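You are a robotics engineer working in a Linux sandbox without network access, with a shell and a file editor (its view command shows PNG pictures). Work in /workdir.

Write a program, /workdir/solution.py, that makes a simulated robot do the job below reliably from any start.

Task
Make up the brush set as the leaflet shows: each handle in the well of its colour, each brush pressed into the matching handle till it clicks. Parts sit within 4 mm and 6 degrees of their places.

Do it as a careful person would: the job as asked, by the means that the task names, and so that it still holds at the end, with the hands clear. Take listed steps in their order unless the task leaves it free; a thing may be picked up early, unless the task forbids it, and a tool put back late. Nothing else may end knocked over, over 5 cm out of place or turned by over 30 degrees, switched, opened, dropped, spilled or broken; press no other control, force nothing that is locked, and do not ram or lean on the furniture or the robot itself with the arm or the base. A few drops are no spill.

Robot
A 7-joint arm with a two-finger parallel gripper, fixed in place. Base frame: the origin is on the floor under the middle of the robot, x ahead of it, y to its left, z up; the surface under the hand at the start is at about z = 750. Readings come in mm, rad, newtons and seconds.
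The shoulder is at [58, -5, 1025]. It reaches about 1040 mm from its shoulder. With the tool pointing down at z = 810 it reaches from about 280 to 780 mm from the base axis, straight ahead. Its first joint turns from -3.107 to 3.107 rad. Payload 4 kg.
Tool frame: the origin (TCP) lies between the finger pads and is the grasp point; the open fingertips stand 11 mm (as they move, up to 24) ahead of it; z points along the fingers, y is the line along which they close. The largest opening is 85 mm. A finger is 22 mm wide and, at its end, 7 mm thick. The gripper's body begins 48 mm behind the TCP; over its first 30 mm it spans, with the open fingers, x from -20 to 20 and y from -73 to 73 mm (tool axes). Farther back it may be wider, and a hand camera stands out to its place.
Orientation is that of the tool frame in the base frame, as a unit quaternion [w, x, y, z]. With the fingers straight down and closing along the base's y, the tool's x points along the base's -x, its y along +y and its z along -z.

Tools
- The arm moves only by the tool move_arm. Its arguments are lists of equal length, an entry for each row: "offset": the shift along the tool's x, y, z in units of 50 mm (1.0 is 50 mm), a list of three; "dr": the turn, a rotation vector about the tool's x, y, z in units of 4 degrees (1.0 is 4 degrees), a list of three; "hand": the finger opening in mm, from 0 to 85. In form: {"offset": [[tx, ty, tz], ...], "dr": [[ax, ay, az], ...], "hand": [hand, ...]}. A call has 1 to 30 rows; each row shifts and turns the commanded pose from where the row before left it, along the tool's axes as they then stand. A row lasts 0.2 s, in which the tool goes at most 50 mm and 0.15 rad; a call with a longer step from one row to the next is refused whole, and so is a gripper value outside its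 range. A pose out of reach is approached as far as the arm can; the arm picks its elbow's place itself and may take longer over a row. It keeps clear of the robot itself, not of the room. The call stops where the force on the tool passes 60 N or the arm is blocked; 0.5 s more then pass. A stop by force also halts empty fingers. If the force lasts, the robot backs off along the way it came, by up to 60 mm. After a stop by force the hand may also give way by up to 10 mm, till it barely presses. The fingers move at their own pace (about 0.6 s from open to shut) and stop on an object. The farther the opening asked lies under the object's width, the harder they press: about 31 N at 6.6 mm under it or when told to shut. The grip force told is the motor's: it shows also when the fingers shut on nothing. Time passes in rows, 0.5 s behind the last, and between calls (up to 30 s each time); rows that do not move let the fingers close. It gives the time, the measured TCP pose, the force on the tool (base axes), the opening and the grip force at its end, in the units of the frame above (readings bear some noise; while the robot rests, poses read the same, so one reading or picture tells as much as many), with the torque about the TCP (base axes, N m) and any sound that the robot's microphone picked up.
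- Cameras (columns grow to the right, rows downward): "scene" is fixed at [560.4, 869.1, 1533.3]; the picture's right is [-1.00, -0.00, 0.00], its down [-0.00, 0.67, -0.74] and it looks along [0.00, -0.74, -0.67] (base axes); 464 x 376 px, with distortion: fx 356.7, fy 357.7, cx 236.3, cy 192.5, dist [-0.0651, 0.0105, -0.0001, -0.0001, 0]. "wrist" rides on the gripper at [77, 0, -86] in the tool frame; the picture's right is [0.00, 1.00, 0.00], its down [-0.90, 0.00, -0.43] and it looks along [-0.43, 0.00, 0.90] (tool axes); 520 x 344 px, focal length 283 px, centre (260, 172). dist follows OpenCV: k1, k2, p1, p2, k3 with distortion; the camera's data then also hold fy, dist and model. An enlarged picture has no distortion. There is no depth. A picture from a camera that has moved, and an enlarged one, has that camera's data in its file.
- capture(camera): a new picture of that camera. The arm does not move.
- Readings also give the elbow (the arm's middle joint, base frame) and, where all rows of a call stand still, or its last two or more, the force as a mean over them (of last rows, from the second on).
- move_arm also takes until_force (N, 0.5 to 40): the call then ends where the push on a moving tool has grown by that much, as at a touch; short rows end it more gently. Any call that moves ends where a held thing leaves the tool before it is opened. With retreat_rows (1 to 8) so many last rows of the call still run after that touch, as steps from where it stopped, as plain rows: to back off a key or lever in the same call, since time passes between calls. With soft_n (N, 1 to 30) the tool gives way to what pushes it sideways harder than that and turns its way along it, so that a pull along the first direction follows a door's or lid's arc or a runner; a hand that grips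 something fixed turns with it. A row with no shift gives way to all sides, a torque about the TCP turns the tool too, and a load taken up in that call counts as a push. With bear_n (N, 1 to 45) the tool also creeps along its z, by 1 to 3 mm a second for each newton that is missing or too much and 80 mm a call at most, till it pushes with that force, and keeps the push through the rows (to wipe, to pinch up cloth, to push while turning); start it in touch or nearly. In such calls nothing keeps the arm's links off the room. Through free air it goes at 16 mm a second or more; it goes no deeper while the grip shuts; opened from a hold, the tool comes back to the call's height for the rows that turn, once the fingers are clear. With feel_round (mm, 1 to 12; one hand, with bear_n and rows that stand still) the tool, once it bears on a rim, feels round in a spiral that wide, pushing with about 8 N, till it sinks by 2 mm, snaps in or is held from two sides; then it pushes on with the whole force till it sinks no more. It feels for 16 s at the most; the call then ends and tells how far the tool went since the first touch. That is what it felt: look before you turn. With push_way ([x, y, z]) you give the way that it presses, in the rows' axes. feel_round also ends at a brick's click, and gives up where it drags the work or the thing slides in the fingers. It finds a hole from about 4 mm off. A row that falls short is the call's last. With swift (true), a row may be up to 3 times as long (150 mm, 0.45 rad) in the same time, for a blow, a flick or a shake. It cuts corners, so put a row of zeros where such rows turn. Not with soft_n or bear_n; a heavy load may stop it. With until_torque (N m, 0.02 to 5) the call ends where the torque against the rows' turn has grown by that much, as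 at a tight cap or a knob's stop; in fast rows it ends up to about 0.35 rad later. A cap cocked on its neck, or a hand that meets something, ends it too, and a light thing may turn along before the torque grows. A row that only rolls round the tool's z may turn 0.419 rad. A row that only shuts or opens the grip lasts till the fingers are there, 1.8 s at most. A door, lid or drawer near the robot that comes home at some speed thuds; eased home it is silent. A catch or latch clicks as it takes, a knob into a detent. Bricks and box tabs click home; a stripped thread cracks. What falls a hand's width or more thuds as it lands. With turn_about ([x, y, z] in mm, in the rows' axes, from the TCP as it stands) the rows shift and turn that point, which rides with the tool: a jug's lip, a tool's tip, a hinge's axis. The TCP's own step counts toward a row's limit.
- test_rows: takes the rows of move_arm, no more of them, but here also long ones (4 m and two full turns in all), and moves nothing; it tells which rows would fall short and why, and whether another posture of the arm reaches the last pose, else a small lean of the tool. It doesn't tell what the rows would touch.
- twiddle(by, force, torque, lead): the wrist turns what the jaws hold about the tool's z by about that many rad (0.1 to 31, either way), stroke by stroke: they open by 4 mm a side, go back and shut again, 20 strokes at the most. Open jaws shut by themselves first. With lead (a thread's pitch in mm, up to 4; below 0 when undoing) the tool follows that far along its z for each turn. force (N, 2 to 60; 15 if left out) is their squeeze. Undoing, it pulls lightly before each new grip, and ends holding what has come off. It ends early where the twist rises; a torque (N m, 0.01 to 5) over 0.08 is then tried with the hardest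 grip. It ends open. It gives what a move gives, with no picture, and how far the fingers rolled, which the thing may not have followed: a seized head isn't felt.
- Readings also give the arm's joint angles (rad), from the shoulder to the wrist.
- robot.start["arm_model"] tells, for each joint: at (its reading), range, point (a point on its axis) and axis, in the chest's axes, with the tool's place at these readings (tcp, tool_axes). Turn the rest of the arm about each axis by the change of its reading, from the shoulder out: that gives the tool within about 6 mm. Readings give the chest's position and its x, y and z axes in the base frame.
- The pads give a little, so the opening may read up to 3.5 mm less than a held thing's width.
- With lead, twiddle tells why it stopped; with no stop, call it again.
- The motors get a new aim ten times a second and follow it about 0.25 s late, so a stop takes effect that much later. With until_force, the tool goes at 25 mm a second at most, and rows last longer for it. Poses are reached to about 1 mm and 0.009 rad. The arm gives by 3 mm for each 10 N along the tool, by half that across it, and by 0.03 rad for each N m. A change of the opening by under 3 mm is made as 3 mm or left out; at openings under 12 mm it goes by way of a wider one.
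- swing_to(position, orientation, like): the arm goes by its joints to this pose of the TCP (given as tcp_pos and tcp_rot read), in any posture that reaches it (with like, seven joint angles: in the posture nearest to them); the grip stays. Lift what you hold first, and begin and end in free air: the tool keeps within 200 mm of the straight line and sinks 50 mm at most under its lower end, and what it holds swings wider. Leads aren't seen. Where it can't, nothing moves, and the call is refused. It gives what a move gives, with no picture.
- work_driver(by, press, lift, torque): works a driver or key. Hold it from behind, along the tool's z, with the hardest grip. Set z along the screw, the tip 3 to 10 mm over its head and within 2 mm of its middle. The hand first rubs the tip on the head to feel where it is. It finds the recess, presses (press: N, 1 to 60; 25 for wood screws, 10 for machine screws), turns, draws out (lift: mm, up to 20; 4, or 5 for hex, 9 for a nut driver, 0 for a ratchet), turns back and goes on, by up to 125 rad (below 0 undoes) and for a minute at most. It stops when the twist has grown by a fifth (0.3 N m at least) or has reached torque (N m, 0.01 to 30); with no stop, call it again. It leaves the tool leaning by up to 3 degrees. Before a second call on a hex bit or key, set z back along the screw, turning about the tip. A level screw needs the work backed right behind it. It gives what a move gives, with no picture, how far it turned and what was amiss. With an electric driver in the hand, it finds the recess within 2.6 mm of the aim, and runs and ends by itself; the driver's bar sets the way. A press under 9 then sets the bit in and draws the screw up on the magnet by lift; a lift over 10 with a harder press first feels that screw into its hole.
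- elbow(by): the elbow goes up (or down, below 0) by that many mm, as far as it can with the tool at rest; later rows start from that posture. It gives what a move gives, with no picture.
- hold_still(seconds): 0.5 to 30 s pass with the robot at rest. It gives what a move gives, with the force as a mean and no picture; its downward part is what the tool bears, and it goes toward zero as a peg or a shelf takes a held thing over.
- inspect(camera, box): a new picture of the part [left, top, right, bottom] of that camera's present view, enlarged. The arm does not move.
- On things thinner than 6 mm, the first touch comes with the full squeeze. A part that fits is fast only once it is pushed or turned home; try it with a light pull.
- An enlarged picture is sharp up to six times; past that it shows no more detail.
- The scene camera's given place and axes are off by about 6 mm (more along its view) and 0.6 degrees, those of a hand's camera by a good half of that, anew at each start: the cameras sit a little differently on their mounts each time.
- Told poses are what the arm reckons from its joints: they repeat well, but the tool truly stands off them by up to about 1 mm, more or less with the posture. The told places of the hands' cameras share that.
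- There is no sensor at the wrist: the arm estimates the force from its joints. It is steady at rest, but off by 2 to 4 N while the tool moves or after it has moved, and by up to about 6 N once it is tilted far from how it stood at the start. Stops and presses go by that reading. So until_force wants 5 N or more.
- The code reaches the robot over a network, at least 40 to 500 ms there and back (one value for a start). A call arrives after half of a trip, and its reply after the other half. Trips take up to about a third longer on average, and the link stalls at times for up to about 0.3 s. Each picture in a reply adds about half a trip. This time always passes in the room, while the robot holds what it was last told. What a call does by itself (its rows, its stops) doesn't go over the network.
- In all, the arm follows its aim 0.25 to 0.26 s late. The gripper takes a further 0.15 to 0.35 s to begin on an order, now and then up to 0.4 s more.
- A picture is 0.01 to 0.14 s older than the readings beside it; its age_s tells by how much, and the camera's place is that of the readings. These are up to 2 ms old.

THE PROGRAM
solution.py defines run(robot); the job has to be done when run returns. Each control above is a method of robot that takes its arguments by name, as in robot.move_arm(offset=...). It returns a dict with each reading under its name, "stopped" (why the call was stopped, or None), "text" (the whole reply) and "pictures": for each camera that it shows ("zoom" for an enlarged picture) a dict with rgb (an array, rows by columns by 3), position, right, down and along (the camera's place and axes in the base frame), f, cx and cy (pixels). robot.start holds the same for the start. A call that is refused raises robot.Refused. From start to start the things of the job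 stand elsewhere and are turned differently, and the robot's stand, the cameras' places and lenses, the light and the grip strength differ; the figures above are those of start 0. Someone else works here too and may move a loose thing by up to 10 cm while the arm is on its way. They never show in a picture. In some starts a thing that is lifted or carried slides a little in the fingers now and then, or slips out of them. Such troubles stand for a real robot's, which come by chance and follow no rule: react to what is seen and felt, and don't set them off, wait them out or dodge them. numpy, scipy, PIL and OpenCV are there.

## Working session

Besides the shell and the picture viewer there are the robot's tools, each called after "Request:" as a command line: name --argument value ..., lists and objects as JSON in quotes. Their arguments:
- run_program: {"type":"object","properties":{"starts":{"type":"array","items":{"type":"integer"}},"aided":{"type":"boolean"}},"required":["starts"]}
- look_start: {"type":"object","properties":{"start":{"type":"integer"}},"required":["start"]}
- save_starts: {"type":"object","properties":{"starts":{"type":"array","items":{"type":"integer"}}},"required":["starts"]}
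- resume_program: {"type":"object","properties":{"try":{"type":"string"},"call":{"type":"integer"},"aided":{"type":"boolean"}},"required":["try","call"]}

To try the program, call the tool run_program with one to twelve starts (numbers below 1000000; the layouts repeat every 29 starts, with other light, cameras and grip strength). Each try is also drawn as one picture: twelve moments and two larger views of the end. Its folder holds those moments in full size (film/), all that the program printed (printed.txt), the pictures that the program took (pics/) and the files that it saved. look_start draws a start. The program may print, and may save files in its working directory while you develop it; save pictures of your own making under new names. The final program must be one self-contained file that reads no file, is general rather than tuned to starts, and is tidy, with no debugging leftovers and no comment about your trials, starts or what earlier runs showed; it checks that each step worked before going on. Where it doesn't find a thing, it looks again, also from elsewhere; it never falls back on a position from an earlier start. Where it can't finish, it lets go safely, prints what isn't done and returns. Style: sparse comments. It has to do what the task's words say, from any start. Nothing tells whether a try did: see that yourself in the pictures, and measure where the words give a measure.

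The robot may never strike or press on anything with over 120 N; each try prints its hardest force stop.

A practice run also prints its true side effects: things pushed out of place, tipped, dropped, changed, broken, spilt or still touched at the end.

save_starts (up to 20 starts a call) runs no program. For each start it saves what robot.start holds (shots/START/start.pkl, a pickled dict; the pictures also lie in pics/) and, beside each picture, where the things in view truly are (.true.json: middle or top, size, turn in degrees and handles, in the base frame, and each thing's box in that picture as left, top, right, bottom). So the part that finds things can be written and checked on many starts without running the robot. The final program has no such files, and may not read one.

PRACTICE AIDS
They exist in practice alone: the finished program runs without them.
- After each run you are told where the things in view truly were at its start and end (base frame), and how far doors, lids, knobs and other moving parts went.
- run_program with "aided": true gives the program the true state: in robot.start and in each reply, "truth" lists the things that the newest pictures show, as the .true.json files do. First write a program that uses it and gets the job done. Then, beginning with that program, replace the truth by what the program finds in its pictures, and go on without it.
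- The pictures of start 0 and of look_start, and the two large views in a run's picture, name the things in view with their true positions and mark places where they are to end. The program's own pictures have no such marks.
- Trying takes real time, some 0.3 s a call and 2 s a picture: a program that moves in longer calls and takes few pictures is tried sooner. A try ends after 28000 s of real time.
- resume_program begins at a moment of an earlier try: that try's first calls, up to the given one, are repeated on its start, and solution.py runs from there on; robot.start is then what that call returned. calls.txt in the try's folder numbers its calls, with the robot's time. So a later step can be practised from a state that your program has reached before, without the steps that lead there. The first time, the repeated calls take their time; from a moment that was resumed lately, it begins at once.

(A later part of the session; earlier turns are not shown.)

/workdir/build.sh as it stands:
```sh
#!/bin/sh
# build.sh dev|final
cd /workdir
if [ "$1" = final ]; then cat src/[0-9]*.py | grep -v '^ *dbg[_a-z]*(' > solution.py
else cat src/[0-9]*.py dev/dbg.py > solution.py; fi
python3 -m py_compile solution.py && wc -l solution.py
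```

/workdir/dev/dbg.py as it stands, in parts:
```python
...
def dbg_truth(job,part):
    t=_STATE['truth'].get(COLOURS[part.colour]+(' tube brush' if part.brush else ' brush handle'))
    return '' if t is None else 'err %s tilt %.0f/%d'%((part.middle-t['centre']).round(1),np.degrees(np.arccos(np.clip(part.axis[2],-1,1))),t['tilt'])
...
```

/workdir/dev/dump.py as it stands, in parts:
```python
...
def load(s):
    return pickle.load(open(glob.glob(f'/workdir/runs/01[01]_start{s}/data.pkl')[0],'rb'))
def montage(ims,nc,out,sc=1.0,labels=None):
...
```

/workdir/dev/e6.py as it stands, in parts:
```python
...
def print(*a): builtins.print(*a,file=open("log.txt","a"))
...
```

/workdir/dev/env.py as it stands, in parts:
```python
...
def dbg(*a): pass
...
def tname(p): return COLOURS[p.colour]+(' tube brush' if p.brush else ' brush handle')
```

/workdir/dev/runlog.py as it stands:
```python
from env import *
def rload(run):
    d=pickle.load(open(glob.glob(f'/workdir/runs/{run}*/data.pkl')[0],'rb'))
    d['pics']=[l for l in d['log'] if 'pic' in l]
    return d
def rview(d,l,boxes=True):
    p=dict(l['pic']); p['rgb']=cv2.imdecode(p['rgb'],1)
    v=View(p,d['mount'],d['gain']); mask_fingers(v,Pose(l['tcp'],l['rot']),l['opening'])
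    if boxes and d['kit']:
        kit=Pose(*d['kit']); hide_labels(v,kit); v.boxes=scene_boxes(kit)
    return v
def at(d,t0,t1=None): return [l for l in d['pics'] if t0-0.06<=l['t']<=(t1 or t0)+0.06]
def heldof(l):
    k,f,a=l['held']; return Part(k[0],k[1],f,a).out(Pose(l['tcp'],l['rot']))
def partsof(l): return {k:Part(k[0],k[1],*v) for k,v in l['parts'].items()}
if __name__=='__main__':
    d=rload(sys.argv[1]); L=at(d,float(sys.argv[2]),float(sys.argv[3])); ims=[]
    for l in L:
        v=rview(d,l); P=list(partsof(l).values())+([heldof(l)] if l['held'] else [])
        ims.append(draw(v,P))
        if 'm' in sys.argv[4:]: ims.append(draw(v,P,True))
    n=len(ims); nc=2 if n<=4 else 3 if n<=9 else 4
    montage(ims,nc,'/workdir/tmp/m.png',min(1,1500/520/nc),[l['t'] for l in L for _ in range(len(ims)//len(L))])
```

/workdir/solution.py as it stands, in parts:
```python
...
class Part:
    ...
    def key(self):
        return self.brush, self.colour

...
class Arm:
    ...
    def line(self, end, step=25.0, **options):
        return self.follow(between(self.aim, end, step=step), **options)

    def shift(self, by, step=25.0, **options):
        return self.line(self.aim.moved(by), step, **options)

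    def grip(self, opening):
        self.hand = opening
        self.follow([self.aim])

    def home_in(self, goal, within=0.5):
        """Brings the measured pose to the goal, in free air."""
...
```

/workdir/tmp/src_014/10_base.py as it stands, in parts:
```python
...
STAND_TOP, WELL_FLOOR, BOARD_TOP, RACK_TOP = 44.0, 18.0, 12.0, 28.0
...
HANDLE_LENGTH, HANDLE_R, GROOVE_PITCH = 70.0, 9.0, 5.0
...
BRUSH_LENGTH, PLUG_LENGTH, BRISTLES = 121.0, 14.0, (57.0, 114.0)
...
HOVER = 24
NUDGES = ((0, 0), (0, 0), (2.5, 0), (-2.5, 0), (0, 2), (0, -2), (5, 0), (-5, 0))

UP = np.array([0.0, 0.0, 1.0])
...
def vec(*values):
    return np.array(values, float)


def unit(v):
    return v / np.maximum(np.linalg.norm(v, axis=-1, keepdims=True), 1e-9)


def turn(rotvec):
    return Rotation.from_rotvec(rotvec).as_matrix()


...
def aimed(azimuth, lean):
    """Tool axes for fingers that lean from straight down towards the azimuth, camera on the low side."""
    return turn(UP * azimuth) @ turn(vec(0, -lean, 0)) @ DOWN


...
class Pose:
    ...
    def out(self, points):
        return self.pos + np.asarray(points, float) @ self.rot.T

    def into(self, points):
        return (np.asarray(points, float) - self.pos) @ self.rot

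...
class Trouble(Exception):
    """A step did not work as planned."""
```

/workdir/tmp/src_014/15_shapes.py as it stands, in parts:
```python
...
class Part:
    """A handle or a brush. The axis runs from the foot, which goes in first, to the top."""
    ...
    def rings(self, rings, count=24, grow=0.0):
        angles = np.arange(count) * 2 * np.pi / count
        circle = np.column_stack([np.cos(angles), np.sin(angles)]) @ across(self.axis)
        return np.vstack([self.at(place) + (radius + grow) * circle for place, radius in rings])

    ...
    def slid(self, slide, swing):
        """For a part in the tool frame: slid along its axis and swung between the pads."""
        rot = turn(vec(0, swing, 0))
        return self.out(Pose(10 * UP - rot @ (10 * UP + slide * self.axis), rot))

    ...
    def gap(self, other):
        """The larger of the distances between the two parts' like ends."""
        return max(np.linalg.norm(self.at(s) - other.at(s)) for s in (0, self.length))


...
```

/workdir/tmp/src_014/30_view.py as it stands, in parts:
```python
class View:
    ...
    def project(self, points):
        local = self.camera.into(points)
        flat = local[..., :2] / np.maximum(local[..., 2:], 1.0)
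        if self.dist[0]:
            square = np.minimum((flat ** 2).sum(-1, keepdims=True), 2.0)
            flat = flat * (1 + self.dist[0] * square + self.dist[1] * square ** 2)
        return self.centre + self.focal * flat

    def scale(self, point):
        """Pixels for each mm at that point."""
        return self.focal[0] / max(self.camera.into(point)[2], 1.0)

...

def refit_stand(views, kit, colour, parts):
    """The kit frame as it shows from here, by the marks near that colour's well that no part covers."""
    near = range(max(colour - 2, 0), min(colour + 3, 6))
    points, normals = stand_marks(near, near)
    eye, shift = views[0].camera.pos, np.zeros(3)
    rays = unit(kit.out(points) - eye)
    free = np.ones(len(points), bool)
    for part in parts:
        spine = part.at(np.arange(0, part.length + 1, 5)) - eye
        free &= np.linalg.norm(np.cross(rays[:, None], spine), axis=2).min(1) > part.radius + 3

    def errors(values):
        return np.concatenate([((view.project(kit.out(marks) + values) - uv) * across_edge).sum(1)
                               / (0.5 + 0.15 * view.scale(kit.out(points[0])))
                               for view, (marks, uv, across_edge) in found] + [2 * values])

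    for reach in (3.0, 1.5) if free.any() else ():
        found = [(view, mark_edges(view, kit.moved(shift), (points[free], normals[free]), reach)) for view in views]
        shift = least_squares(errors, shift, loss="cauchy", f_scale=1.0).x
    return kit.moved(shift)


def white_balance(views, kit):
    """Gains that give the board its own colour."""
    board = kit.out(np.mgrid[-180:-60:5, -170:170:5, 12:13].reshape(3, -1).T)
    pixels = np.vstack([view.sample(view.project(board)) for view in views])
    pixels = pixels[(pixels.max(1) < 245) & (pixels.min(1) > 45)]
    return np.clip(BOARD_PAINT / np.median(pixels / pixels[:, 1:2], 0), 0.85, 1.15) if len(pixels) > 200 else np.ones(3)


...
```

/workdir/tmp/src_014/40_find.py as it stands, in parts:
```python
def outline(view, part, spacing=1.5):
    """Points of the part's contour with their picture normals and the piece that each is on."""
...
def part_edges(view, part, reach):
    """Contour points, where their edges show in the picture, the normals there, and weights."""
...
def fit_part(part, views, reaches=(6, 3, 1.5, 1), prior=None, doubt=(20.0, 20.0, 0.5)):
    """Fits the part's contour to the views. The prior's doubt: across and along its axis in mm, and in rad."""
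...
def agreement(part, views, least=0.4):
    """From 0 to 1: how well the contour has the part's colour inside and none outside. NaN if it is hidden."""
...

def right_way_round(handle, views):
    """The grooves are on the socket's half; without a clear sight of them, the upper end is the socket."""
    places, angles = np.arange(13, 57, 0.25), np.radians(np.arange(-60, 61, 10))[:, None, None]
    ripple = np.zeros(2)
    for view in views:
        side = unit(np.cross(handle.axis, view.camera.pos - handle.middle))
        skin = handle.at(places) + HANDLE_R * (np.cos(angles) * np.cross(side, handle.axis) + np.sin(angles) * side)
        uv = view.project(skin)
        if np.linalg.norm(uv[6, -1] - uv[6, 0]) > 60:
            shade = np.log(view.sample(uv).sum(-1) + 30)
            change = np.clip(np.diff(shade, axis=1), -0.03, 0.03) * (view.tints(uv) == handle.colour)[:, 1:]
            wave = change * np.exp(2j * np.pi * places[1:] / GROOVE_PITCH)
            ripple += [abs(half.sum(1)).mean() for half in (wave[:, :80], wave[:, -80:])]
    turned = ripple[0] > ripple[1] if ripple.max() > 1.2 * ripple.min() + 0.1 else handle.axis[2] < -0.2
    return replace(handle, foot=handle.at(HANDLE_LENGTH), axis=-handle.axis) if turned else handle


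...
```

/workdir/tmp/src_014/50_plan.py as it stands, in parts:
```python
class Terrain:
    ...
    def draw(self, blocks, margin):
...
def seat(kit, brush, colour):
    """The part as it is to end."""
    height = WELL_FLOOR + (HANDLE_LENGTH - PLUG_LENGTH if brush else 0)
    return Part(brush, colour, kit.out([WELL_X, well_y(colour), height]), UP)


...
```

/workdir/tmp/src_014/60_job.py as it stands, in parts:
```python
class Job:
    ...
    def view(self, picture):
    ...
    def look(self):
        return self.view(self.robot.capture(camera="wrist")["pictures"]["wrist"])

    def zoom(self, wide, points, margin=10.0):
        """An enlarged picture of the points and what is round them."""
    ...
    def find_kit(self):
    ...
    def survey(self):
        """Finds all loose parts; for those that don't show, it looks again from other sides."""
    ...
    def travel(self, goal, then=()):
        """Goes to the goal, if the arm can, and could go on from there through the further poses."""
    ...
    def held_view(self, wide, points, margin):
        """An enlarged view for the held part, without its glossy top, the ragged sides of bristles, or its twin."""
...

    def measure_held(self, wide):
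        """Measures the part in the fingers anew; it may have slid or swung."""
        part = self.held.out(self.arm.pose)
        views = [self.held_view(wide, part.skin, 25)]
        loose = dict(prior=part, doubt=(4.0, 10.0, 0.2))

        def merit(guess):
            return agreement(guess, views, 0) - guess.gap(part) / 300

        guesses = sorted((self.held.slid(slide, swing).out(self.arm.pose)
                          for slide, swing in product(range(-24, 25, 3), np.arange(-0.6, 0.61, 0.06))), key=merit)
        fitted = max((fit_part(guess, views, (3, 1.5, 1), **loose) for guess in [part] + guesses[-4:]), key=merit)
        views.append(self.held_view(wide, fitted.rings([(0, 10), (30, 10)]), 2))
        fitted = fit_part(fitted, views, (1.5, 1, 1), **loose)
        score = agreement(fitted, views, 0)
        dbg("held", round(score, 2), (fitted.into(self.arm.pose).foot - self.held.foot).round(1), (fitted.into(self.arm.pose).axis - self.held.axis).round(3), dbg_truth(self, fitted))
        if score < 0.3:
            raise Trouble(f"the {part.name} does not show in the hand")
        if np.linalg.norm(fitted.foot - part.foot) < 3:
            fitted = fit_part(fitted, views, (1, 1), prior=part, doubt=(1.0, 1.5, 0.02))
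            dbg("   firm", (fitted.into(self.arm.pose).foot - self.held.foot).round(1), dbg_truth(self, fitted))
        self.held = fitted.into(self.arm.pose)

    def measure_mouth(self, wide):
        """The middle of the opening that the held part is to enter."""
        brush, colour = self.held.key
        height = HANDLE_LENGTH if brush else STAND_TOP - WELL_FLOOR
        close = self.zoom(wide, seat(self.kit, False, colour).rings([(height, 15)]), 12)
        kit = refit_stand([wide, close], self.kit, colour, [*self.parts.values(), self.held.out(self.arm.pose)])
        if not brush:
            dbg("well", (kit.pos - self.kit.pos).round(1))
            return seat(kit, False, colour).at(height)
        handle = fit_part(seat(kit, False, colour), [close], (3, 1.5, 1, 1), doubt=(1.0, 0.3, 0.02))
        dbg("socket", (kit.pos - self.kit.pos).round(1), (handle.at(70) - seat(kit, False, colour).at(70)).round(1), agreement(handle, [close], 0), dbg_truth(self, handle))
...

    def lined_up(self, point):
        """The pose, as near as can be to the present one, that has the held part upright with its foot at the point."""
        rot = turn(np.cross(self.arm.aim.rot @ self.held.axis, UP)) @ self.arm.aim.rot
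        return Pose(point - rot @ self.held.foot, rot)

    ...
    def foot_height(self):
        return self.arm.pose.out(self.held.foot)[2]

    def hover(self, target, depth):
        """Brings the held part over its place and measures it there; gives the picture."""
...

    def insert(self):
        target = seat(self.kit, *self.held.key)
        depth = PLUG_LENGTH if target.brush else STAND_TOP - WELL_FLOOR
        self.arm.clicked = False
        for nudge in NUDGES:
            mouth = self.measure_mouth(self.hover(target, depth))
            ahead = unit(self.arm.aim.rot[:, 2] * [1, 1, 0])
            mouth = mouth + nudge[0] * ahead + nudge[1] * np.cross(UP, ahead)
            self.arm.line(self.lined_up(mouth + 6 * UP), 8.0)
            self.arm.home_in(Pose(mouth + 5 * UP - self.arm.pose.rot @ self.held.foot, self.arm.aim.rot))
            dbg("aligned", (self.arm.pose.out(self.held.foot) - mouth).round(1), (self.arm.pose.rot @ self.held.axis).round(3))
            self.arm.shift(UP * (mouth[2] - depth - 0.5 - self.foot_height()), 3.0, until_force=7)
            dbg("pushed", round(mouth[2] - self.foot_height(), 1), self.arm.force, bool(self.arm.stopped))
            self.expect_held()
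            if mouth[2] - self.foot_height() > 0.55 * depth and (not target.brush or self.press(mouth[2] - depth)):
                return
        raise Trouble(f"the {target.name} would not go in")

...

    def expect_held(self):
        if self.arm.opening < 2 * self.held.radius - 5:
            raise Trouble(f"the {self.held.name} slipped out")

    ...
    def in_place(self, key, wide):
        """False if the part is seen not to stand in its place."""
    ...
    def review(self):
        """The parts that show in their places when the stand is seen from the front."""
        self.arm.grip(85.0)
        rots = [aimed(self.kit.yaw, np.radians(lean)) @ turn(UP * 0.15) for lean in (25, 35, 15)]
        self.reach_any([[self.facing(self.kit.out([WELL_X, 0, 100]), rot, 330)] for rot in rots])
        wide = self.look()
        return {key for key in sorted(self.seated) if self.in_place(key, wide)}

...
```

View /workdir/tmp/m.png

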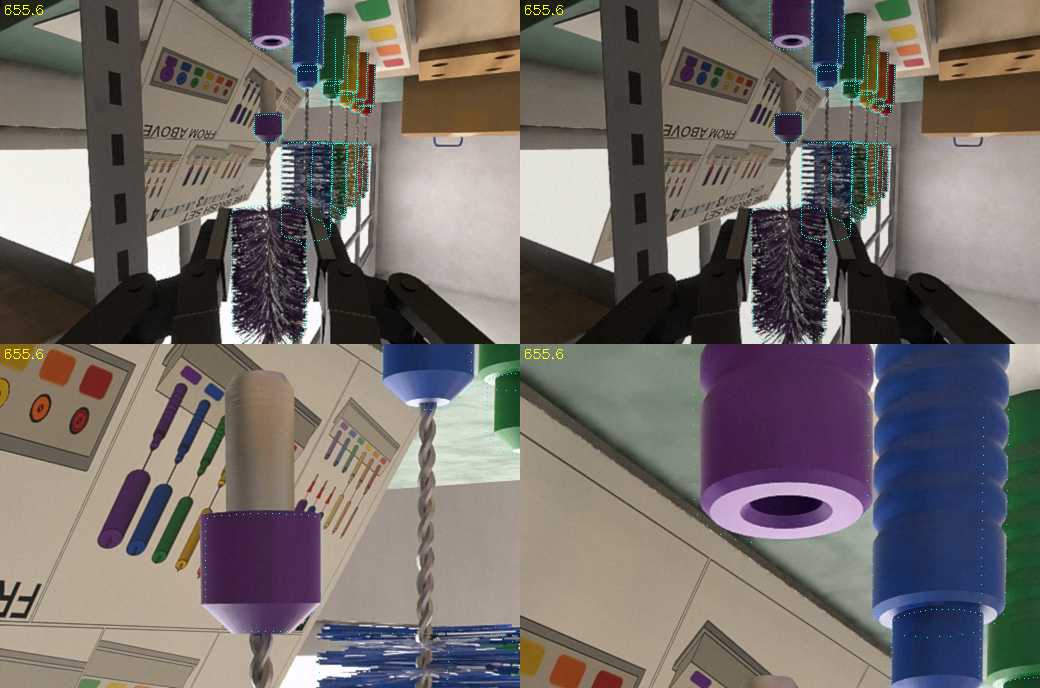

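```bash
cd /workdir && cat > tmp/mk_hov.py <<'EOF'
import sys; sys.path.insert(0,'/workdir/dev')
from runlog import *
H=[]
for f in sorted(glob.glob('/workdir/runs/01[34]*/data.pkl')):
    run=f.split('/')[-2]; d=pickle.load(open(f,'rb')); P=[l for l in d['log'] if 'pic' in l]; d['log']=None; last=None
    for i,l in enumerate(P):
        if l['held'] and i+3<len(P) and P[i+3]['t']==l['t'] and l['pic']['f']<300 and (i==0 or P[i-1]['t']!=l['t']):
            first=last!=l['held'][0]; last=l['held'][0]
            if first: H.append(dict(run=run,d=d,L=P[i:i+4]))
pickle.dump(H,open('/workdir/tmp/hov.pkl','wb')); print(len(H))
EOF
python3 tmp/mk_hov.py; ls -la tmp/hov.pkl
cat > tmp/t16.py <<'EOF'
import sys; sys.path.insert(0,'/workdir/dev')
from runlog import *
import types,copy,env
H=pickle.load(open('/workdir/tmp/hov.pkl','rb')); R=[]
for e in H:
    d,L=e['d'],e['L']; l=L[0]; V=[rview(d,x) for x in L]; pose=Pose(l['tcp'],l['rot']); kit=Pose(*d['kit']); h=heldof(l)
    T={}; [T.update(x['truth']) for x in L]
    if tname(h) not in T: continue
    it=iter(V[1:3]); j=Job.__new__(Job); j.held=h.into(pose); j.arm=types.SimpleNamespace(pose=pose); j.zoom=lambda *a:next(it); j.kit=kit; j.seated={(False,c) for c in range(6)}; j.parts=partsof(l)
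    vs=[j.held_view(V[0],None,0),j.held_view(V[0],None,0)]
    free=fit_part(h,vs,(3,1.5,1,1,1),prior=h,doubt=(4,10,.2)); firm=fit_part(free,vs,(1,1),prior=h,doubt=(1,1.5,.02)); mid=fit_part(free,vs,(1,1),prior=h,doubt=(1.5,1.5,.04))
    ahead=unit(pose.rot[:,2]*[1,1,0]); B=np.array([ahead,np.cross(UP,ahead),UP])
    tc=np.array(T[tname(h)]['centre'])
    # true mouth
    y0={80:80,130:130,180:180}
    if abs(kit.yaw)<.5: tk=Pose(vec(780 if kit.pos[0]>760 else 730,round((kit.pos[1]-30)/50)*50+30,750),np.eye(3))
    else: tk=Pose(vec(280,-730,750),turn(-UP*np.pi/2))
    ht=70 if h.brush else 26
    tm=seat(tk,False,h.colour).at(ht)
    if h.brush and tname(Part(False,h.colour,UP,UP)) in T:
        c=np.array(T[tname(Part(False,h.colour,UP,UP))]['centre'])
    k2=refit_stand([V[0],V[3]],kit,h.colour,[*j.parts.values(),h])
    m0=seat(kit,False,h.colour).at(ht); m1=seat(k2,False,h.colour).at(ht); m2=m3=m1
    if h.brush:
        m2=fit_part(seat(k2,False,h.colour),[V[3]],(3,1.5,1,1),doubt=(1,.3,.02)).at(70)
        m3=fit_part(seat(kit,False,h.colour),[V[3]],(3,1.5,1,1),doubt=(.8,1.3,.01)).at(70)
    R.append(dict(run=e['run'],t=l['t'],key=h.key,alpha=np.degrees(np.arccos(-pose.rot[2,2])),tilt=T[tname(h)]['tilt'],
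       mid=np.array([B@(p.middle-tc) for p in (h,free,firm,mid)]),foot=np.array([B@(p.foot-h.foot) for p in (h,free,firm,mid)]),mouth=np.array([B@(m-tm) for m in (m0,m1,m2,m3)])))
pickle.dump(R,open('/workdir/tmp/hovR.pkl','wb'))
np.set_printoptions(precision=2,suppress=True)
for nm,f in (('handles',lambda r:not r['key'][0]),('rack brushes',lambda r:r['key'][0] and r['key'][1]<4),('lying a<45',lambda r:r['key'][0] and r['key'][1]>3 and r['alpha']<45),('lying a>45',lambda r:r['key'][0] and r['key'][1]>3 and r['alpha']>45)):
    S=[r for r in R if f(r)]; print(nm,len(S),'tilt',np.mean([r['tilt'] for r in S]).round(2))
    for k,names in (('mid','prior free firm mid'),('foot','prior free firm mid'),('mouth','kit refit sock sock2')):
        A=np.array([r[k] for r in S]); print('  ',k,*['%s %s/%s'%(n,A[:,i].mean(0).round(1),A[:,i].std(0).round(1)) for i,n in enumerate(names.split()) if k!='foot' or i])
EOF
time python3 tmp/t16.py
```

```text
190
-rw-r--r-- 1 agent agent 197121452 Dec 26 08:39 tmp/hov.pkl
handles 95 tilt 0.22
   mid prior [-0.3 -0.  -0.8]/[0.7 0.5 0.9] free [ 0.2 -0.3 -1. ]/[0.8 0.6 1.2] firm [-0.1 -0.2 -0.7]/[0.6 0.6 0.9] mid [-0.  -0.3 -0.8]/[0.6 0.6 0.9]
   foot free [ 0.5 -0.2 -0.2]/[1.  0.4 0.9] firm [ 0.2 -0.2  0. ]/[0.3 0.4 0.4] mid [ 0.3 -0.2 -0. ]/[0.4 0.4 0.4]
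   mouth kit [-0.4 -0.1 -0.4]/[0.6 0.6 0.8] refit [-1.  -0.1 -0.1]/[0.6 0.5 0.9] sock [-1.  -0.1 -0.1]/[0.6 0.5 0.9] sock2 [-1.  -0.1 -0.1]/[0.6 0.5 0.9]
rack brushes 63 tilt 0.35
   mid prior [ 0.   0.  -1.1]/[0.6 0.6 1.1] free [ 0.4 -0.3 -1.3]/[0.7 0.6 1.1] firm [ 0.1 -0.2 -1.1]/[0.6 0.5 1. ] mid [ 0.2 -0.2 -1.2]/[0.6 0.5 1. ]
   foot free [ 0.2 -0.4 -0.2]/[1.  0.5 0.8] firm [ 0.1 -0.4 -0. ]/[0.4 0.5 0.4] mid [ 0.2 -0.4 -0. ]/[0.6 0.5 0.4]
   mouth kit [-0.4 -0.1 -0.4]/[0.5 0.7 0.8] refit [-0.7 -0.1 -0.3]/[0.7 0.7 0.8] sock [-1.  -0.3 -0.3]/[0.7 0.7 0.8] sock2 [-0.5 -0.3 -1. ]/[0.6 0.7 0.9]
lying a<45 11 tilt 0.73
   mid prior [ 0.4 -0.1 -0.4]/[0.5 0.6 0.9] free [ 1.  -0.3 -0.9]/[0.6 0.5 0.8] firm [ 0.2 -0.2 -0.8]/[0.4 0.4 0.8] mid [ 0.3 -0.2 -0.7]/[0.4 0.4 0.7]
   foot free [-0.6 -0.2 -0.5]/[0.8 1.1 0.8] firm [-0.3 -0.2 -0.4]/[0.5 1.  0.5] mid [-0.5 -0.2 -0.3]/[0.7 1.1 0.5]
   mouth kit [-0.1  0.1 -0.3]/[0.4 0.4 0.8] refit [-0.5  0.2 -0.2]/[0.5 0.5 1. ] sock [-0.8  0.  -0.2]/[0.6 0.5 1. ] sock2 [-0.2  0.  -0.9]/[0.4 0.5 1. ]
lying a>45 21 tilt 0.95
   mid prior [ 0.5 -0.  -0.7]/[1.  0.4 0.7] free [ 0.2 -0.1 -1. ]/[0.9 0.4 0.7] firm [ 0.4 -0.2 -1. ]/[1.  0.3 0.7] mid [ 0.3 -0.1 -1. ]/[0.9 0.4 0.7]
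   foot free [ 0.1 -0.3 -0.2]/[1.7 0.5 0.5] firm [-0.1 -0.3 -0.3]/[0.8 0.5 0.5] mid [-0.1 -0.3 -0.2]/[1.2 0.5 0.4]
   mouth kit [-0.6 -0.2 -0.4]/[0.6 0.6 0.8] refit [-0.8  0.1 -0.2]/[0.8 0.5 0.5] sock [-1.4 -0.1 -0.4]/[0.9 0.5 0.5] sock2 [-0.6 -0.1 -0.8]/[0.6 0.5 0.5]
real	0m48.439s
user	0m48.035s
sys	0m0.969s
```

```bash
cd /workdir && sed -i 's/in found\] + \[2 \* values\])/in found] + [values * (3, 3, 0.7)])/' src/30_view.py && cat >> tmp/t16.py <<'EOF'
    for hi,hn in ((0,'prior'),(1,'free'),(2,'firm'),(3,'mid')):
        print('   diff',hn,*['%s %s/%s'%(n,(D:=np.array([r['mouth'][i]-r['mid'][hi] for r in S]))[:,:].mean(0).round(1),D[:,:].std(0).round(1)) for i,n in enumerate('kit refit sock sock2'.split()) if i!=2])
EOF
python3 tmp/t16.py | grep -v -E "^   (mid|foot|mouth)"
```

```text
handles 95 tilt 0.22
   diff prior kit [-0.1 -0.1  0.4]/[0.6 0.6 0.4] refit [-0.7 -0.1  0.7]/[0.5 0.4 0.6] sock2 [-0.7 -0.1  0.7]/[0.5 0.4 0.6]
   diff free kit [-0.6  0.1  0.6]/[0.8 0.5 0.8] refit [-1.2  0.1  0.9]/[0.7 0.3 0.8] sock2 [-1.2  0.1  0.9]/[0.7 0.3 0.8]
   diff firm kit [-0.3  0.1  0.4]/[0.6 0.5 0.4] refit [-0.9  0.1  0.6]/[0.5 0.3 0.5] sock2 [-0.9  0.1  0.6]/[0.5 0.3 0.5]
   diff mid kit [-0.4  0.1  0.4]/[0.6 0.5 0.4] refit [-1.   0.1  0.7]/[0.5 0.3 0.5] sock2 [-1.   0.1  0.7]/[0.5 0.3 0.5]
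rack brushes 63 tilt 0.35
   diff prior kit [-0.5 -0.2  0.7]/[0.5 0.5 0.8] refit [-0.7 -0.1  0.8]/[0.7 0.6 0.9] sock2 [-0.6 -0.3  0.2]/[0.5 0.6 0.8]
   diff free kit [-0.8  0.2  0.9]/[0.7 0.5 0.7] refit [-1.1  0.2  1. ]/[0.8 0.5 0.9] sock2 [-1.   0.   0.3]/[0.7 0.6 0.6]
   diff firm kit [-0.5  0.   0.8]/[0.5 0.5 0.6] refit [-0.8  0.1  0.8]/[0.6 0.5 0.7] sock2 [-0.7 -0.1  0.2]/[0.5 0.5 0.6]
   diff mid kit [-0.6  0.   0.8]/[0.5 0.5 0.6] refit [-0.8  0.1  0.9]/[0.6 0.5 0.8] sock2 [-0.7 -0.1  0.2]/[0.5 0.5 0.6]
lying a<45 11 tilt 0.73
   diff prior kit [-0.4  0.2  0. ]/[0.7 0.8 0.8] refit [-0.9  0.3  0.3]/[0.7 0.7 1.1] sock2 [-0.6  0.1 -0.6]/[0.7 0.7 1. ]
   diff free kit [-1.1  0.4  0.5]/[0.8 0.6 0.5] refit [-1.6  0.5  0.8]/[0.8 0.4 0.8] sock2 [-1.3  0.3 -0. ]/[0.8 0.4 0.6]
   diff firm kit [-0.3  0.3  0.4]/[0.6 0.5 0.5] refit [-0.7  0.4  0.7]/[0.7 0.3 0.8] sock2 [-0.4  0.3 -0.2]/[0.5 0.3 0.6]
   diff mid kit [-0.3  0.3  0.3]/[0.6 0.5 0.5] refit [-0.8  0.4  0.6]/[0.7 0.4 0.9] sock2 [-0.5  0.3 -0.3]/[0.5 0.4 0.7]
lying a>45 21 tilt 0.95
   diff prior kit [-1.1 -0.2  0.3]/[1.2 0.7 0.6] refit [-1.3  0.1  0.5]/[1.3 0.6 0.7] sock2 [-1.1 -0.1 -0. ]/[1.1 0.6 0.5]
   diff free kit [-0.8 -0.1  0.6]/[0.8 0.7 0.5] refit [-1.   0.2  0.7]/[0.9 0.6 0.6] sock2 [-0.8 -0.   0.2]/[0.7 0.5 0.4]
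   diff firm kit [-1.  -0.   0.6]/[1.1 0.7 0.6] refit [-1.2  0.3  0.7]/[1.2 0.5 0.7] sock2 [-1.   0.   0.2]/[1.  0.5 0.4]
   diff mid kit [-1.  -0.   0.6]/[1.  0.7 0.6] refit [-1.2  0.3  0.7]/[1.1 0.5 0.7] sock2 [-1.   0.   0.2]/[0.9 0.5 0.4]
```

```bash
cd /workdir && cat > tmp/t17.py <<'EOF'
import pickle,numpy as np
R=pickle.load(open('tmp/hovR.pkl','rb'))
for run in sorted({r['run'] for r in R}):
    S=[r for r in R if r['run']==run]; m=np.median([r['mid'][0] for r in S],0)
    for r in S:
        e=r['mid'][0]-m
        if np.linalg.norm(e)>2.2 or r['tilt']>=2: print(run,r['t'],r['key'],int(r['alpha']),'tilt',r['tilt'],'prior err',e.round(1),'free err',(r['mid'][1]-m).round(1),'foot',r['foot'][1].round(1))
EOF
python3 tmp/t17.py; grep -B7 -A4 TROUBLE runs/014_start23/log.txt | tr -s ' ' | cut -c1-210; grep -h "survey" runs/013_start6/log.txt | sed 's/.*\(.purple brush.[^)]*\)).*/\1/'
```

```text
013_start13 533.1 (True, 4) 50 tilt 2 prior err [-1.3 -0.6  0.7] free err [ 0.3 -0.7  0.4] foot [ 1.3 -0.5 -0.2]
013_start14 230.4 (False, 2) 59 tilt 2 prior err [1.  0.  0.1] free err [0.5 0.2 0.5] foot [1.1 0.2 0.4]
013_start14 474.9 (True, 1) 30 tilt 1 prior err [-0.3 -0.1  2.3] free err [0.  0.1 1. ] foot [ 0.5  0.2 -1.4]
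013_start20 784.1 (True, 5) 70 tilt 2 prior err [0.6 0.7 0.8] free err [0.5 0.7 0.2] foot [ 1.6 -0.5 -0.6]
013_start6 655.6 (True, 5) 69 tilt 2 prior err [ 3.5  1.  -0.6] free err [ 0.6  1.  -0.7] foot [-2.1 -0.7 -0.1]
014_start20 610.2 (True, 4) 60 tilt 0 prior err [ 2.2  0.5 -0.9] free err [ 0.4  0.1 -0.5] foot [-1.6 -0.6  0.4]
014_start21 280.1 (False, 3) 29 tilt 2 prior err [-0.  -0.   1.3] free err [ 1.   0.2 -2. ] foot [ 3.2 -0.3 -3.3]
014_start21 680.5 (True, 5) 59 tilt 2 prior err [-0.5 -0.7 -0.2] free err [-0.6 -0.1  0.2] foot [-3.6  0.9  0.5]
014_start28 697.8 (True, 4) 40 tilt 2 prior err [-0.6  0.1 -1.1] free err [-0.3 -0.4 -0.2] foot [-1.1 -2.   0.9]
014_start7 418.6 (True, 2) 29 tilt 0 prior err [ 0.2 -0.2  2.4] free err [ 0.5 -0.5 -0.8] foot [ 0.9  0.2 -3.2]
014_start7 500.8 (True, 4) 70 tilt 3 prior err [ 0.4 -0.2 -0.1] free err [ 0.3 -0.  -0.5] foot [-0.1  0.5 -0.4]
 140.0 well [ 0.1 -1.1 0.7]
 145.5 aligned [0.2 0.2 5.1] [-0.005 -0.004 1. ]
 148.3 pushed 25.3 [0.2 1. 0.3] False
 152.3 confirm orange handle 0.9 [ 0.7 0.1 -2.8] [-0.002 -0.013 1. ] err [ 0.1 -0.1 -2.2] tilt 1/0
 168.9 examine yellow handle 0.95 1.19 err [ 0.3 -0.6 0.5] tilt 90/90
 181.5 examine yellow handle 0.95 0.71 err [0.3 0.1 0.7] tilt 90/90
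 186.5 plan yellow handle 2.2 [54. 0. 40.] [-0.94 0. -0.34] 34.0
 191.8 TROUBLE the fingers missed the yellow handle
 235.5 survey 11 [('purple handle', [-187.0, 160.0, 12.0], [-0.0, 0.0, 1.0]), ('green handle', [-123.0, 160.0, 12.0], [-0.0, -0.0, 1.0]), ('purple brush', [-361.0, -261.0, 18.0], [0.6, 0.8, -0.0]), ('yellow bru
 256.9 examine yellow handle 0.95 0.64 err [-0.9 0.2 0.3] tilt 90/90
 261.7 plan yellow handle 1.8 [38. 0. 57.] [-0.77 0. -0.64] 34.0
 275.7 held 0.88 [0. 0.1 0.7] [-0.004 0.004 0.005] err [ 0.6 0.1 -0.4] tilt 1/1
--
 352.4 well [-0.2 -1.3 0.9]
 358.1 aligned [-0.4 -0.5 5.1] [-0.007 0.005 1. ]
 361.0 pushed 26.7 [ 1.4 -0.5 1.3] False
 364.9 confirm blue handle 0.91 [ 0.2 0.1 -1.2] [-0.003 -0.005 1. ] err [ 0.8 1.1 -0.6] tilt 0/0
 374.4 examine purple handle 0.95 1.23 err [ 0. -0.3 0.6] tilt 0/0
 379.4 plan purple handle 5.7 [28. 0. 54.] [-0.5 0. -0.87] 34.0
 388.1 reply stopped in row 7: the held thing left the tool; the commanded pose is now the measured one [] [618. 262. 868.] [-0.4 -1.1 0.4]
 388.1 TROUBLE stopped on the way: stopped in row 7: the held thing left the tool; the commanded pose is now the measured one
 435.7 survey 11 [('purple handle', [-169.0, 56.0, 22.0], [0.3, 0.9, -0.0]), ('purple brush', [-362.0, -261.0, 18.0], [0.6, 0.8, -0.0]), ('orange brush', [-194.0, -282.0, 13.0], [-0.0, 0.0, 1.0]), ('blue brush'
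 458.6 examine purple handle 0.95 0.68 err [-0.3 -0.3 0.4] tilt 90/90
 471.9 examine purple handle 0.95 0.63 err [-0.8 -0.4 0.5] tilt 90/90
 478.1 plan purple handle 1.8 [54. 0. 40.] [-0.94 0. -0.34] 34.0
'purple brush', [-268.0, -52.0, 31.0], [-0.5, -0.9, -0.0]
'purple brush', [-191.0, -111.0, 31.0], [-0.5, -0.9, -0.0]
```

```bash
cd /workdir && grep -h "survey" runs/014_start23/log.txt | grep -o ".yellow handle.[^)]*)"; awk '$1>184 && $1<196' runs/014_start23/sync.txt | cut -c1-150; cd dev; python3 - <<'EOF'
from runlog import *
d=rload('014_start23'); L=at(d,181.5)[:2]+at(d,256.9)[:2]
montage([draw(v:=rview(d,l),list(partsof(l).values())) for l in L],2,'/workdir/tmp/m.png',.8)
for run,nm in (('014_start28','purple tube brush'),('014_start25','blue tube brush'),('014_start18','blue tube brush')):
    d=rload(run); last=None; out=[]
    for l in d['pics']:
        if nm in l['truth']:
            c=l['truth'][nm]['centre']
            if last is None or np.linalg.norm(np.subtract(c,last))>3: out.append((l['t'],[int(x) for x in c])); last=c
    print(run,nm,out[:12])
EOF
```

```text
'yellow handle', [-346.0, 206.0, 9.0], [1.0, 0.0, 0.0])
'yellow handle', [-318.0, 239.0, 9.0], [-1.0, 0.2, 0.0])
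 184.7 [388. 385. 849.] [-0.1  0.4 -2. ] [-0.001  0.    -0.002] [ 1.14  0.6   0.14  1.82  0.4   0.58 -1.35] 
 186.5 [388. 386. 814.] [-0.3  0.7 -1.9] [-0.001  0.002 -0.003] [ 1.15  0.66  0.15  1.85  0.44  0.5  -1.41] 
 187.5 [389. 385. 815.] [ 0.4  0.2 -1.7] [-0.001  0.002 -0.003] [ 1.14  0.66  0.15  1.85  0.44  0.5  -1.4 ] 
 188.5 [388. 386. 815.] [-0.2  0.6 -2.2] [ 0.001  0.002 -0.   ] [ 1.15  0.66  0.15  1.85  0.44  0.5  -1.4 ] 
 190.6 [388. 386. 781.] [-0.3  0.2 -1.1] [ 0.001  0.002 -0.   ] [ 1.17  0.73  0.18  1.87  0.45  0.41 -1.44] 
 191.8 [388. 386. 781.] [-0.4  0.1 -2.4] [ 0.001  0.002 -0.   ] [ 1.17  0.73  0.19  1.87  0.45  0.41 -1.44] 
 193.0 [388. 386. 781.] [-0.3  0.1 -2.3] [ 0.001  0.002 -0.   ] [ 1.17  0.73  0.19  1.87  0.45  0.41 -1.44] 
 194.3 [388. 386. 821.] [-0.1 -0.2 -1.5] [-0.001  0.002 -0.003] [ 1.15  0.65  0.15  1.85  0.43  0.51 -1.39] 
014_start28 purple tube brush [(24.1, [598, -3, 780]), (139.0, [603, 8, 780]), (754.6, [737, 15, 916]), (823.2, [737, 14, 885])]
014_start25 blue tube brush [(19.9, [158, -541, 777]), (124.3, [168, -545, 777]), (589.4, [210, -738, 923]), (612.2, [211, -738, 885])]
014_start18 blue tube brush [(14.2, [563, -55, 777]), (96.5, [568, -46, 777]), (486.2, [737, 8, 913]), (506.5, [737, 10, 885])]
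```

View /workdir/tmp/m.png

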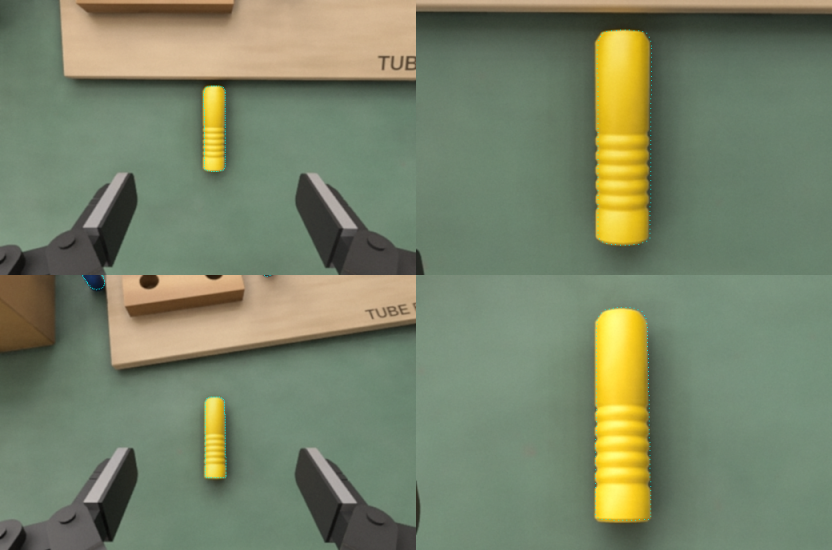

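```bash
cd /workdir/dev && python3 - <<'EOF'
from runlog import *
d=rload('014_start25'); ims=[]
for t in (413.3,):
    L=at(d,t)[1:3]
    for l in L:
        v=rview(d,l); ims+=[draw(v,[heldof(l)]),draw(v,[heldof(l)],True)]
L=at(d,537.2)[2:3]
for l in L:
    v=rview(d,l); ims+=[draw(v,[heldof(l)]),draw(v,[heldof(l)],True)]
montage(ims,2,'/workdir/tmp/m.png',.8)
EOF
```

```text
(no output)
```

View /workdir/tmp/m.png

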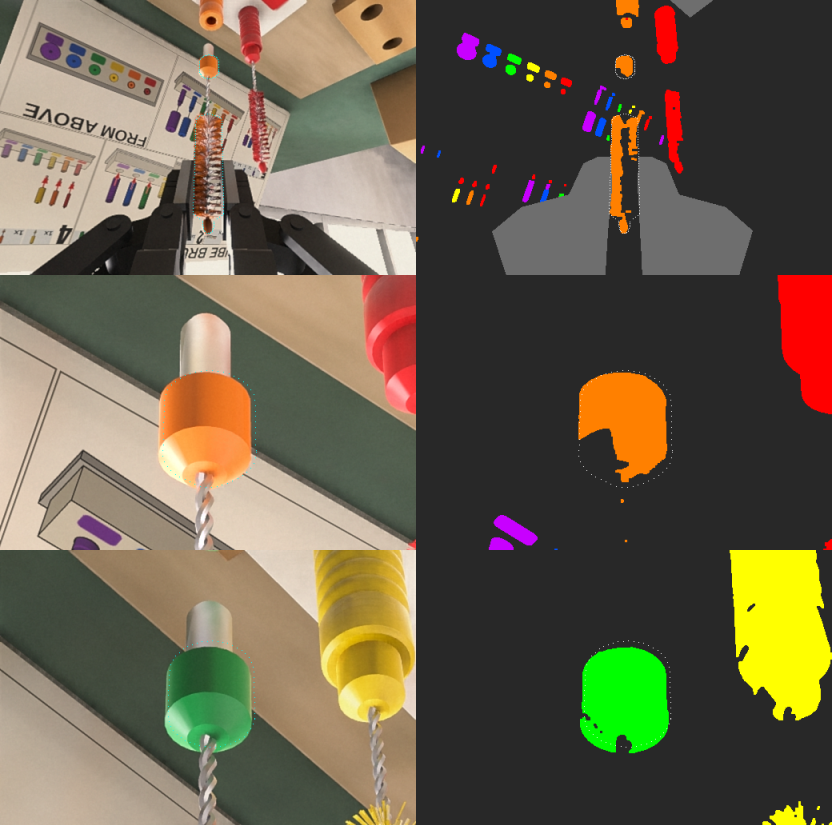

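```bash
cd /workdir && python3 - <<'EOF'
def sub(f,a,b,n=1):
    s=open(f).read(); assert s.count(a)>=1,(f,a); open(f,'w').write(s.replace(a,b,n))
def cut(f,a,b,new):
    s=open(f).read(); i=s.index(a); k=s.index(b,i) if b else len(s); open(f,'w').write(s[:i]+new+s[k:])
cut('src/30_view.py','def refit_stand','def white_balance','')
sub('src/40_find.py','def right_way_round','''def snugness(part, view):
    """From 0 to 1: how much of the contour near the part's foot lies right on edges of the picture."""
    points, uv, normals, _ = part_edges(view, part, 1)
    misses = ((view.project(points) - uv) * normals).sum(1) / view.scale(part.at(15))
    near = [(some - part.foot) @ part.axis < 30 for some in (points, outline(view, part)[0])]
    return np.exp(-0.5 * (misses[near[0]] / 0.25) ** 2).sum() / (near[1].sum() + 1)


def right_way_round''')
J='src/60_job.py'
cut(J,'    def measure_held','    def lined_up','''    def measure_held(self, wide):
        """Measures the part in the fingers anew; it may have slid or swung."""
        part = self.held.out(self.arm.pose)
        views = [self.held_view(wide, part.skin, 25)]
        guesses = [self.held.slid(slide, swing).out(self.arm.pose)
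                   for slide, swing in product(range(-24, 25, 3), np.arange(-0.6, 0.61, 0.06))]
        guesses.sort(key=lambda guess: guess.gap(part) / 300 - agreement(guess, views, 0))
        views.append(self.held_view(wide, guesses[0].rings([(0, 10), (30, 10)]), 4))
        fits = [fit_part(guess, views, reaches, part, (4.0, 10.0, 0.2))
                for guess in guesses[:5] for reaches in ((1, 1, 1), (3, 1.5, 1, 1))]
        fitted = max(fits, key=lambda fit: snugness(fit, views[1]) - fit.gap(part) / 200)
        unmoved = fit_part(fitted, views, (1, 1, 1), part, (1.5, 1.5, 0.04))
        dbg("held", round(agreement(fitted, views, 0), 2), (fitted.into(self.arm.pose).foot - self.held.foot).round(1), round(snugness(fitted, views[1]), 2), round(snugness(unmoved, views[1]), 2), dbg_truth(self, fitted))
        if unmoved.gap(part) < 4 and snugness(unmoved, views[1]) > snugness(fitted, views[1]) - 0.1:
            fitted = unmoved
        if agreement(fitted, views, 0) < 0.2:
            raise Trouble(f"the {part.name} does not show in the hand")
        self.held = fitted.into(self.arm.pose)

    def measure_mouth(self, wide):
        """The middle of the opening that the held part is to enter."""
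        handle = seat(self.kit, False, self.held.colour)
        if not self.held.brush:
            return handle.at(STAND_TOP - WELL_FLOOR)
        close = self.zoom(wide, handle.rings([(HANDLE_LENGTH, 15)]), 12)
        handle = fit_part(handle, [close], (3, 1.5, 1, 1), doubt=(0.8, 1.3, 0.01))
        dbg("socket", (handle.at(70) - seat(self.kit, *handle.key).at(70)).round(1), agreement(handle, [close], 0), dbg_truth(self, handle))
        if agreement(handle, [wide]) < 0.1:
            self.seated.discard(handle.key)
            raise Trouble(f"the {handle.name} is not in its well")
        return handle.at(HANDLE_LENGTH)

''')
EOF
cat > tmp/t18.py <<'EOF'
import sys; sys.path.insert(0,'/workdir/dev')
from runlog import *
import types,copy,env
H=pickle.load(open('/workdir/tmp/hov.pkl','rb'))[int(sys.argv[1])::2]; R=[]
rng=np.random.default_rng(int(sys.argv[1]))
for e in H:
    d,L=e['d'],e['L']; l=L[0]; V=[rview(d,x) for x in L[:3]]; pose=Pose(l['tcp'],l['rot']); kit=Pose(*d['kit']); h=heldof(l)
    T={}; [T.update(x['truth']) for x in L]
    if tname(h) not in T: continue
    def run(h0):
        it=iter(copy.deepcopy(V[1:3])); j=Job.__new__(Job); j.held=h0; j.arm=types.SimpleNamespace(pose=pose); j.zoom=lambda *a:next(it); j.kit=kit; j.seated={(False,c) for c in range(6)}
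        try: j.measure_held(V[0])
        except Trouble: return replace(h,foot=h.foot+99)
        return j.held.out(pose)
    ahead=unit(pose.rot[:,2]*[1,1,0]); B=np.array([ahead,np.cross(UP,ahead),UP]); tc=np.array(T[tname(h)]['centre'])
    a=run(h.into(pose)); sl,sw=rng.uniform(-12,12),rng.uniform(-.15,.15); b=run(h.into(pose).slid(sl,sw))
    R.append(dict(run=e['run'],t=l['t'],key=h.key,alpha=np.degrees(np.arccos(-pose.rot[2,2])),mid=B@(a.middle-tc),a=B@(a.foot-h.foot),b=B@(b.foot-a.foot),sl=(round(sl),round(sw,2))))
pickle.dump(R,open(f'/workdir/tmp/hovS{sys.argv[1]}.pkl','wb'))
EOF
cat > tmp/t19.py <<'EOF'
import pickle,numpy as np
R=sum((pickle.load(open(f'/workdir/tmp/hovS{k}.pkl','rb')) for k in (0,1)),[])
for nm,f in (('handles',lambda r:not r['key'][0]),('rack brushes',lambda r:r['key'][0] and r['key'][1]<4),('lying',lambda r:r['key'][0] and r['key'][1]>3)):
    S=[r for r in R if f(r)]; print(nm,len(S),*['%s %s/%s'%(k,np.mean([r[k] for r in S],0).round(1),np.std([r[k] for r in S],0).round(1)) for k in ('mid','a','b')])
for r in R:
    if np.hypot(*r['a'][:2])>2.3 or np.linalg.norm(r['b'])>4: print(r['run'],r['t'],r['key'],int(r['alpha']),r['mid'].round(1),r['a'].round(1),r['b'].round(1),r['sl'])
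EOF
export OMP_NUM_THREADS=1 OPENBLAS_NUM_THREADS=1; time (python3 tmp/t18.py 0 & python3 tmp/t18.py 1; wait); python3 tmp/t19.py
```

```text
handles 95 mid [-0.  -0.3 -0.8]/[0.7 0.6 0.9] a [ 0.3 -0.2 -0.1]/[0.4 0.4 0.4] b [-0.  0. -0.]/[1.2 0.  0.9]
rack brushes 63 mid [ 0.2 -0.2 -1.2]/[0.6 0.5 1. ] a [ 0.2 -0.4 -0. ]/[0.6 0.5 0.4] b [ 0.2  0.  -0.2]/[0.8 0.1 0.7]
lying 32 mid [ 0.3 -0.2 -0.9]/[0.8 0.4 0.7] a [-0.2 -0.3 -0.3]/[1.1 0.8 0.4] b [ 0.3  0.  -0.2]/[0.7 0.1 0.4]
014_start26 110.4 (False, 0) 29 [ 0.7 -0.5 -0.7] [ 0.8 -0.5  0.4] [-3.4  0.   2.8] (-5, 0.06)
014_start26 577.5 (True, 4) 49 [-0.  -0.2 -0.8] [-2.4 -0.8 -0.6] [ 0.3 -0.  -0. ] (7, -0.06)
013_start14 179.8 (False, 1) 30 [-0.8  0.7 -0.6] [-0.1  0.5  1. ] [-3.3 -0.1  2.5] (-4, 0.09)
014_start17 234.2 (False, 3) 29 [ 1.6 -0.2 -3.2] [ 1.3 -0.3 -1. ] [ 3.6 -0.2 -3. ] (9, -0.02)
014_start21 680.5 (True, 5) 59 [-1.1 -0.  -0.2] [-2.1  1.   0.2] [-1.2 -0.1  0.3] (-5, -0.06)
real	4m11.880s
user	7m5.322s
sys	0m1.232s
```

```bash
cd /workdir && python3 - <<'EOF'
def sub(f,a,b,n=1):
    s=open(f).read(); assert s.count(a)>=1,(f,a); open(f,'w').write(s.replace(a,b,n))
def cut(f,a,b,new):
    s=open(f).read(); i=s.index(a); k=s.index(b,i) if b else len(s); open(f,'w').write(s[:i]+new+s[k:])
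cut('src/10_base.py','NUDGES =','\nUP =','''# Spots to feel for an opening (ahead of the camera, sideways), in rounds; depth is what a camera tells least well.
NUDGES = (((0, 0), (3, 0), (-3, 0)), ((0, 0), (5.5, 0), (-5.5, 0)), ((1, 2.5), (1, -2.5), (-2, 2.5), (-2, -2.5)))
PRESSES = (18, 28, 38)
''')
J='src/60_job.py'
cut(J,'    def insert(','    def expect_held','''    def enter(self, mouth, depth):
        """Lowers the held part into the opening by feel. False, and clear again, if it lands on the rim."""
        self.arm.home_in(Pose(mouth + 5 * UP - self.arm.pose.rot @ self.held.foot, self.arm.aim.rot))
        dbg("aligned", (self.arm.pose.out(self.held.foot) - mouth).round(1), (self.arm.pose.rot @ self.held.axis).round(3))
        self.arm.shift(UP * (mouth[2] - depth - 0.5 - self.foot_height()), 3.0, until_force=7)
        dbg("pushed", round(mouth[2] - self.foot_height(), 1), self.arm.force, bool(self.arm.stopped))
        self.expect_held()
        if mouth[2] - self.foot_height() > 0.55 * depth:
            return True
        self.arm.shift(UP * (mouth[2] + 7 - self.foot_height()))
        return False

    def press(self):
        """Presses the brush on, harder each time, until it clicks."""
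        start = self.foot_height()
        for force in PRESSES:
            if not self.arm.clicked and self.foot_height() > start - 10:
                self.arm.shift(-(force + 4) * UP, 2.0, until_force=force)
                dbg("press", round(start - self.foot_height(), 1), self.arm.force, self.arm.clicked, force)
                if not self.arm.clicked:
                    self.expect_held()
        return self.arm.clicked

    def insert(self):
        target = seat(self.kit, *self.held.key)
        depth = PLUG_LENGTH if target.brush else STAND_TOP - WELL_FLOOR
        self.arm.clicked = False
        for nudges in NUDGES:
            mouth = self.measure_mouth(self.hover(target, depth))
            ahead = unit(self.arm.aim.rot[:, 2] * [1, 1, 0])
            self.arm.line(self.lined_up(mouth + 6 * UP), 8.0)
            entered = any(self.enter(mouth + far * ahead + side * np.cross(UP, ahead), depth) for far, side in nudges)
            if entered and (not target.brush or self.press()):
                return
        raise Trouble(f"the {target.name} would not go in")

''')
sub(J,'''        return {key for key in sorted(self.seated) if self.in_place(key, wide)}''','''        tops = [key for key in sorted(self.seated) if key[0] or (True, key[1]) not in self.seated]
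        return self.seated - {key for key in tops if not self.in_place(key, wide)}''')
EOF
cat > dev/e7.py <<'EOF'

_run0=_run
def _run(robot):
    job=Job(robot); job.find_kit(); job.survey(); a=job.arm
    a.grip(0.0)
    p=Pose(job.kit.out([20,-170,55]),aimed(job.kit.yaw,0.3)@turn(UP*0.15))
    job.travel(p); a.shift(-8*UP)
    for f in (10,20):
        a.shift(job.kit.rot[:,1]*40,3.0,until_force=f); print(f,job.kit.into(a.pose.pos).round(1),a.force,a.stopped[:30])
    a.shift(-job.kit.rot[:,1]*20); a.shift(150*UP); job.look()
EOF
./build.sh dev; cp solution.py tmp/keep.py; cat dev/e7.py >> solution.py
```

```text
1430 solution.py
```

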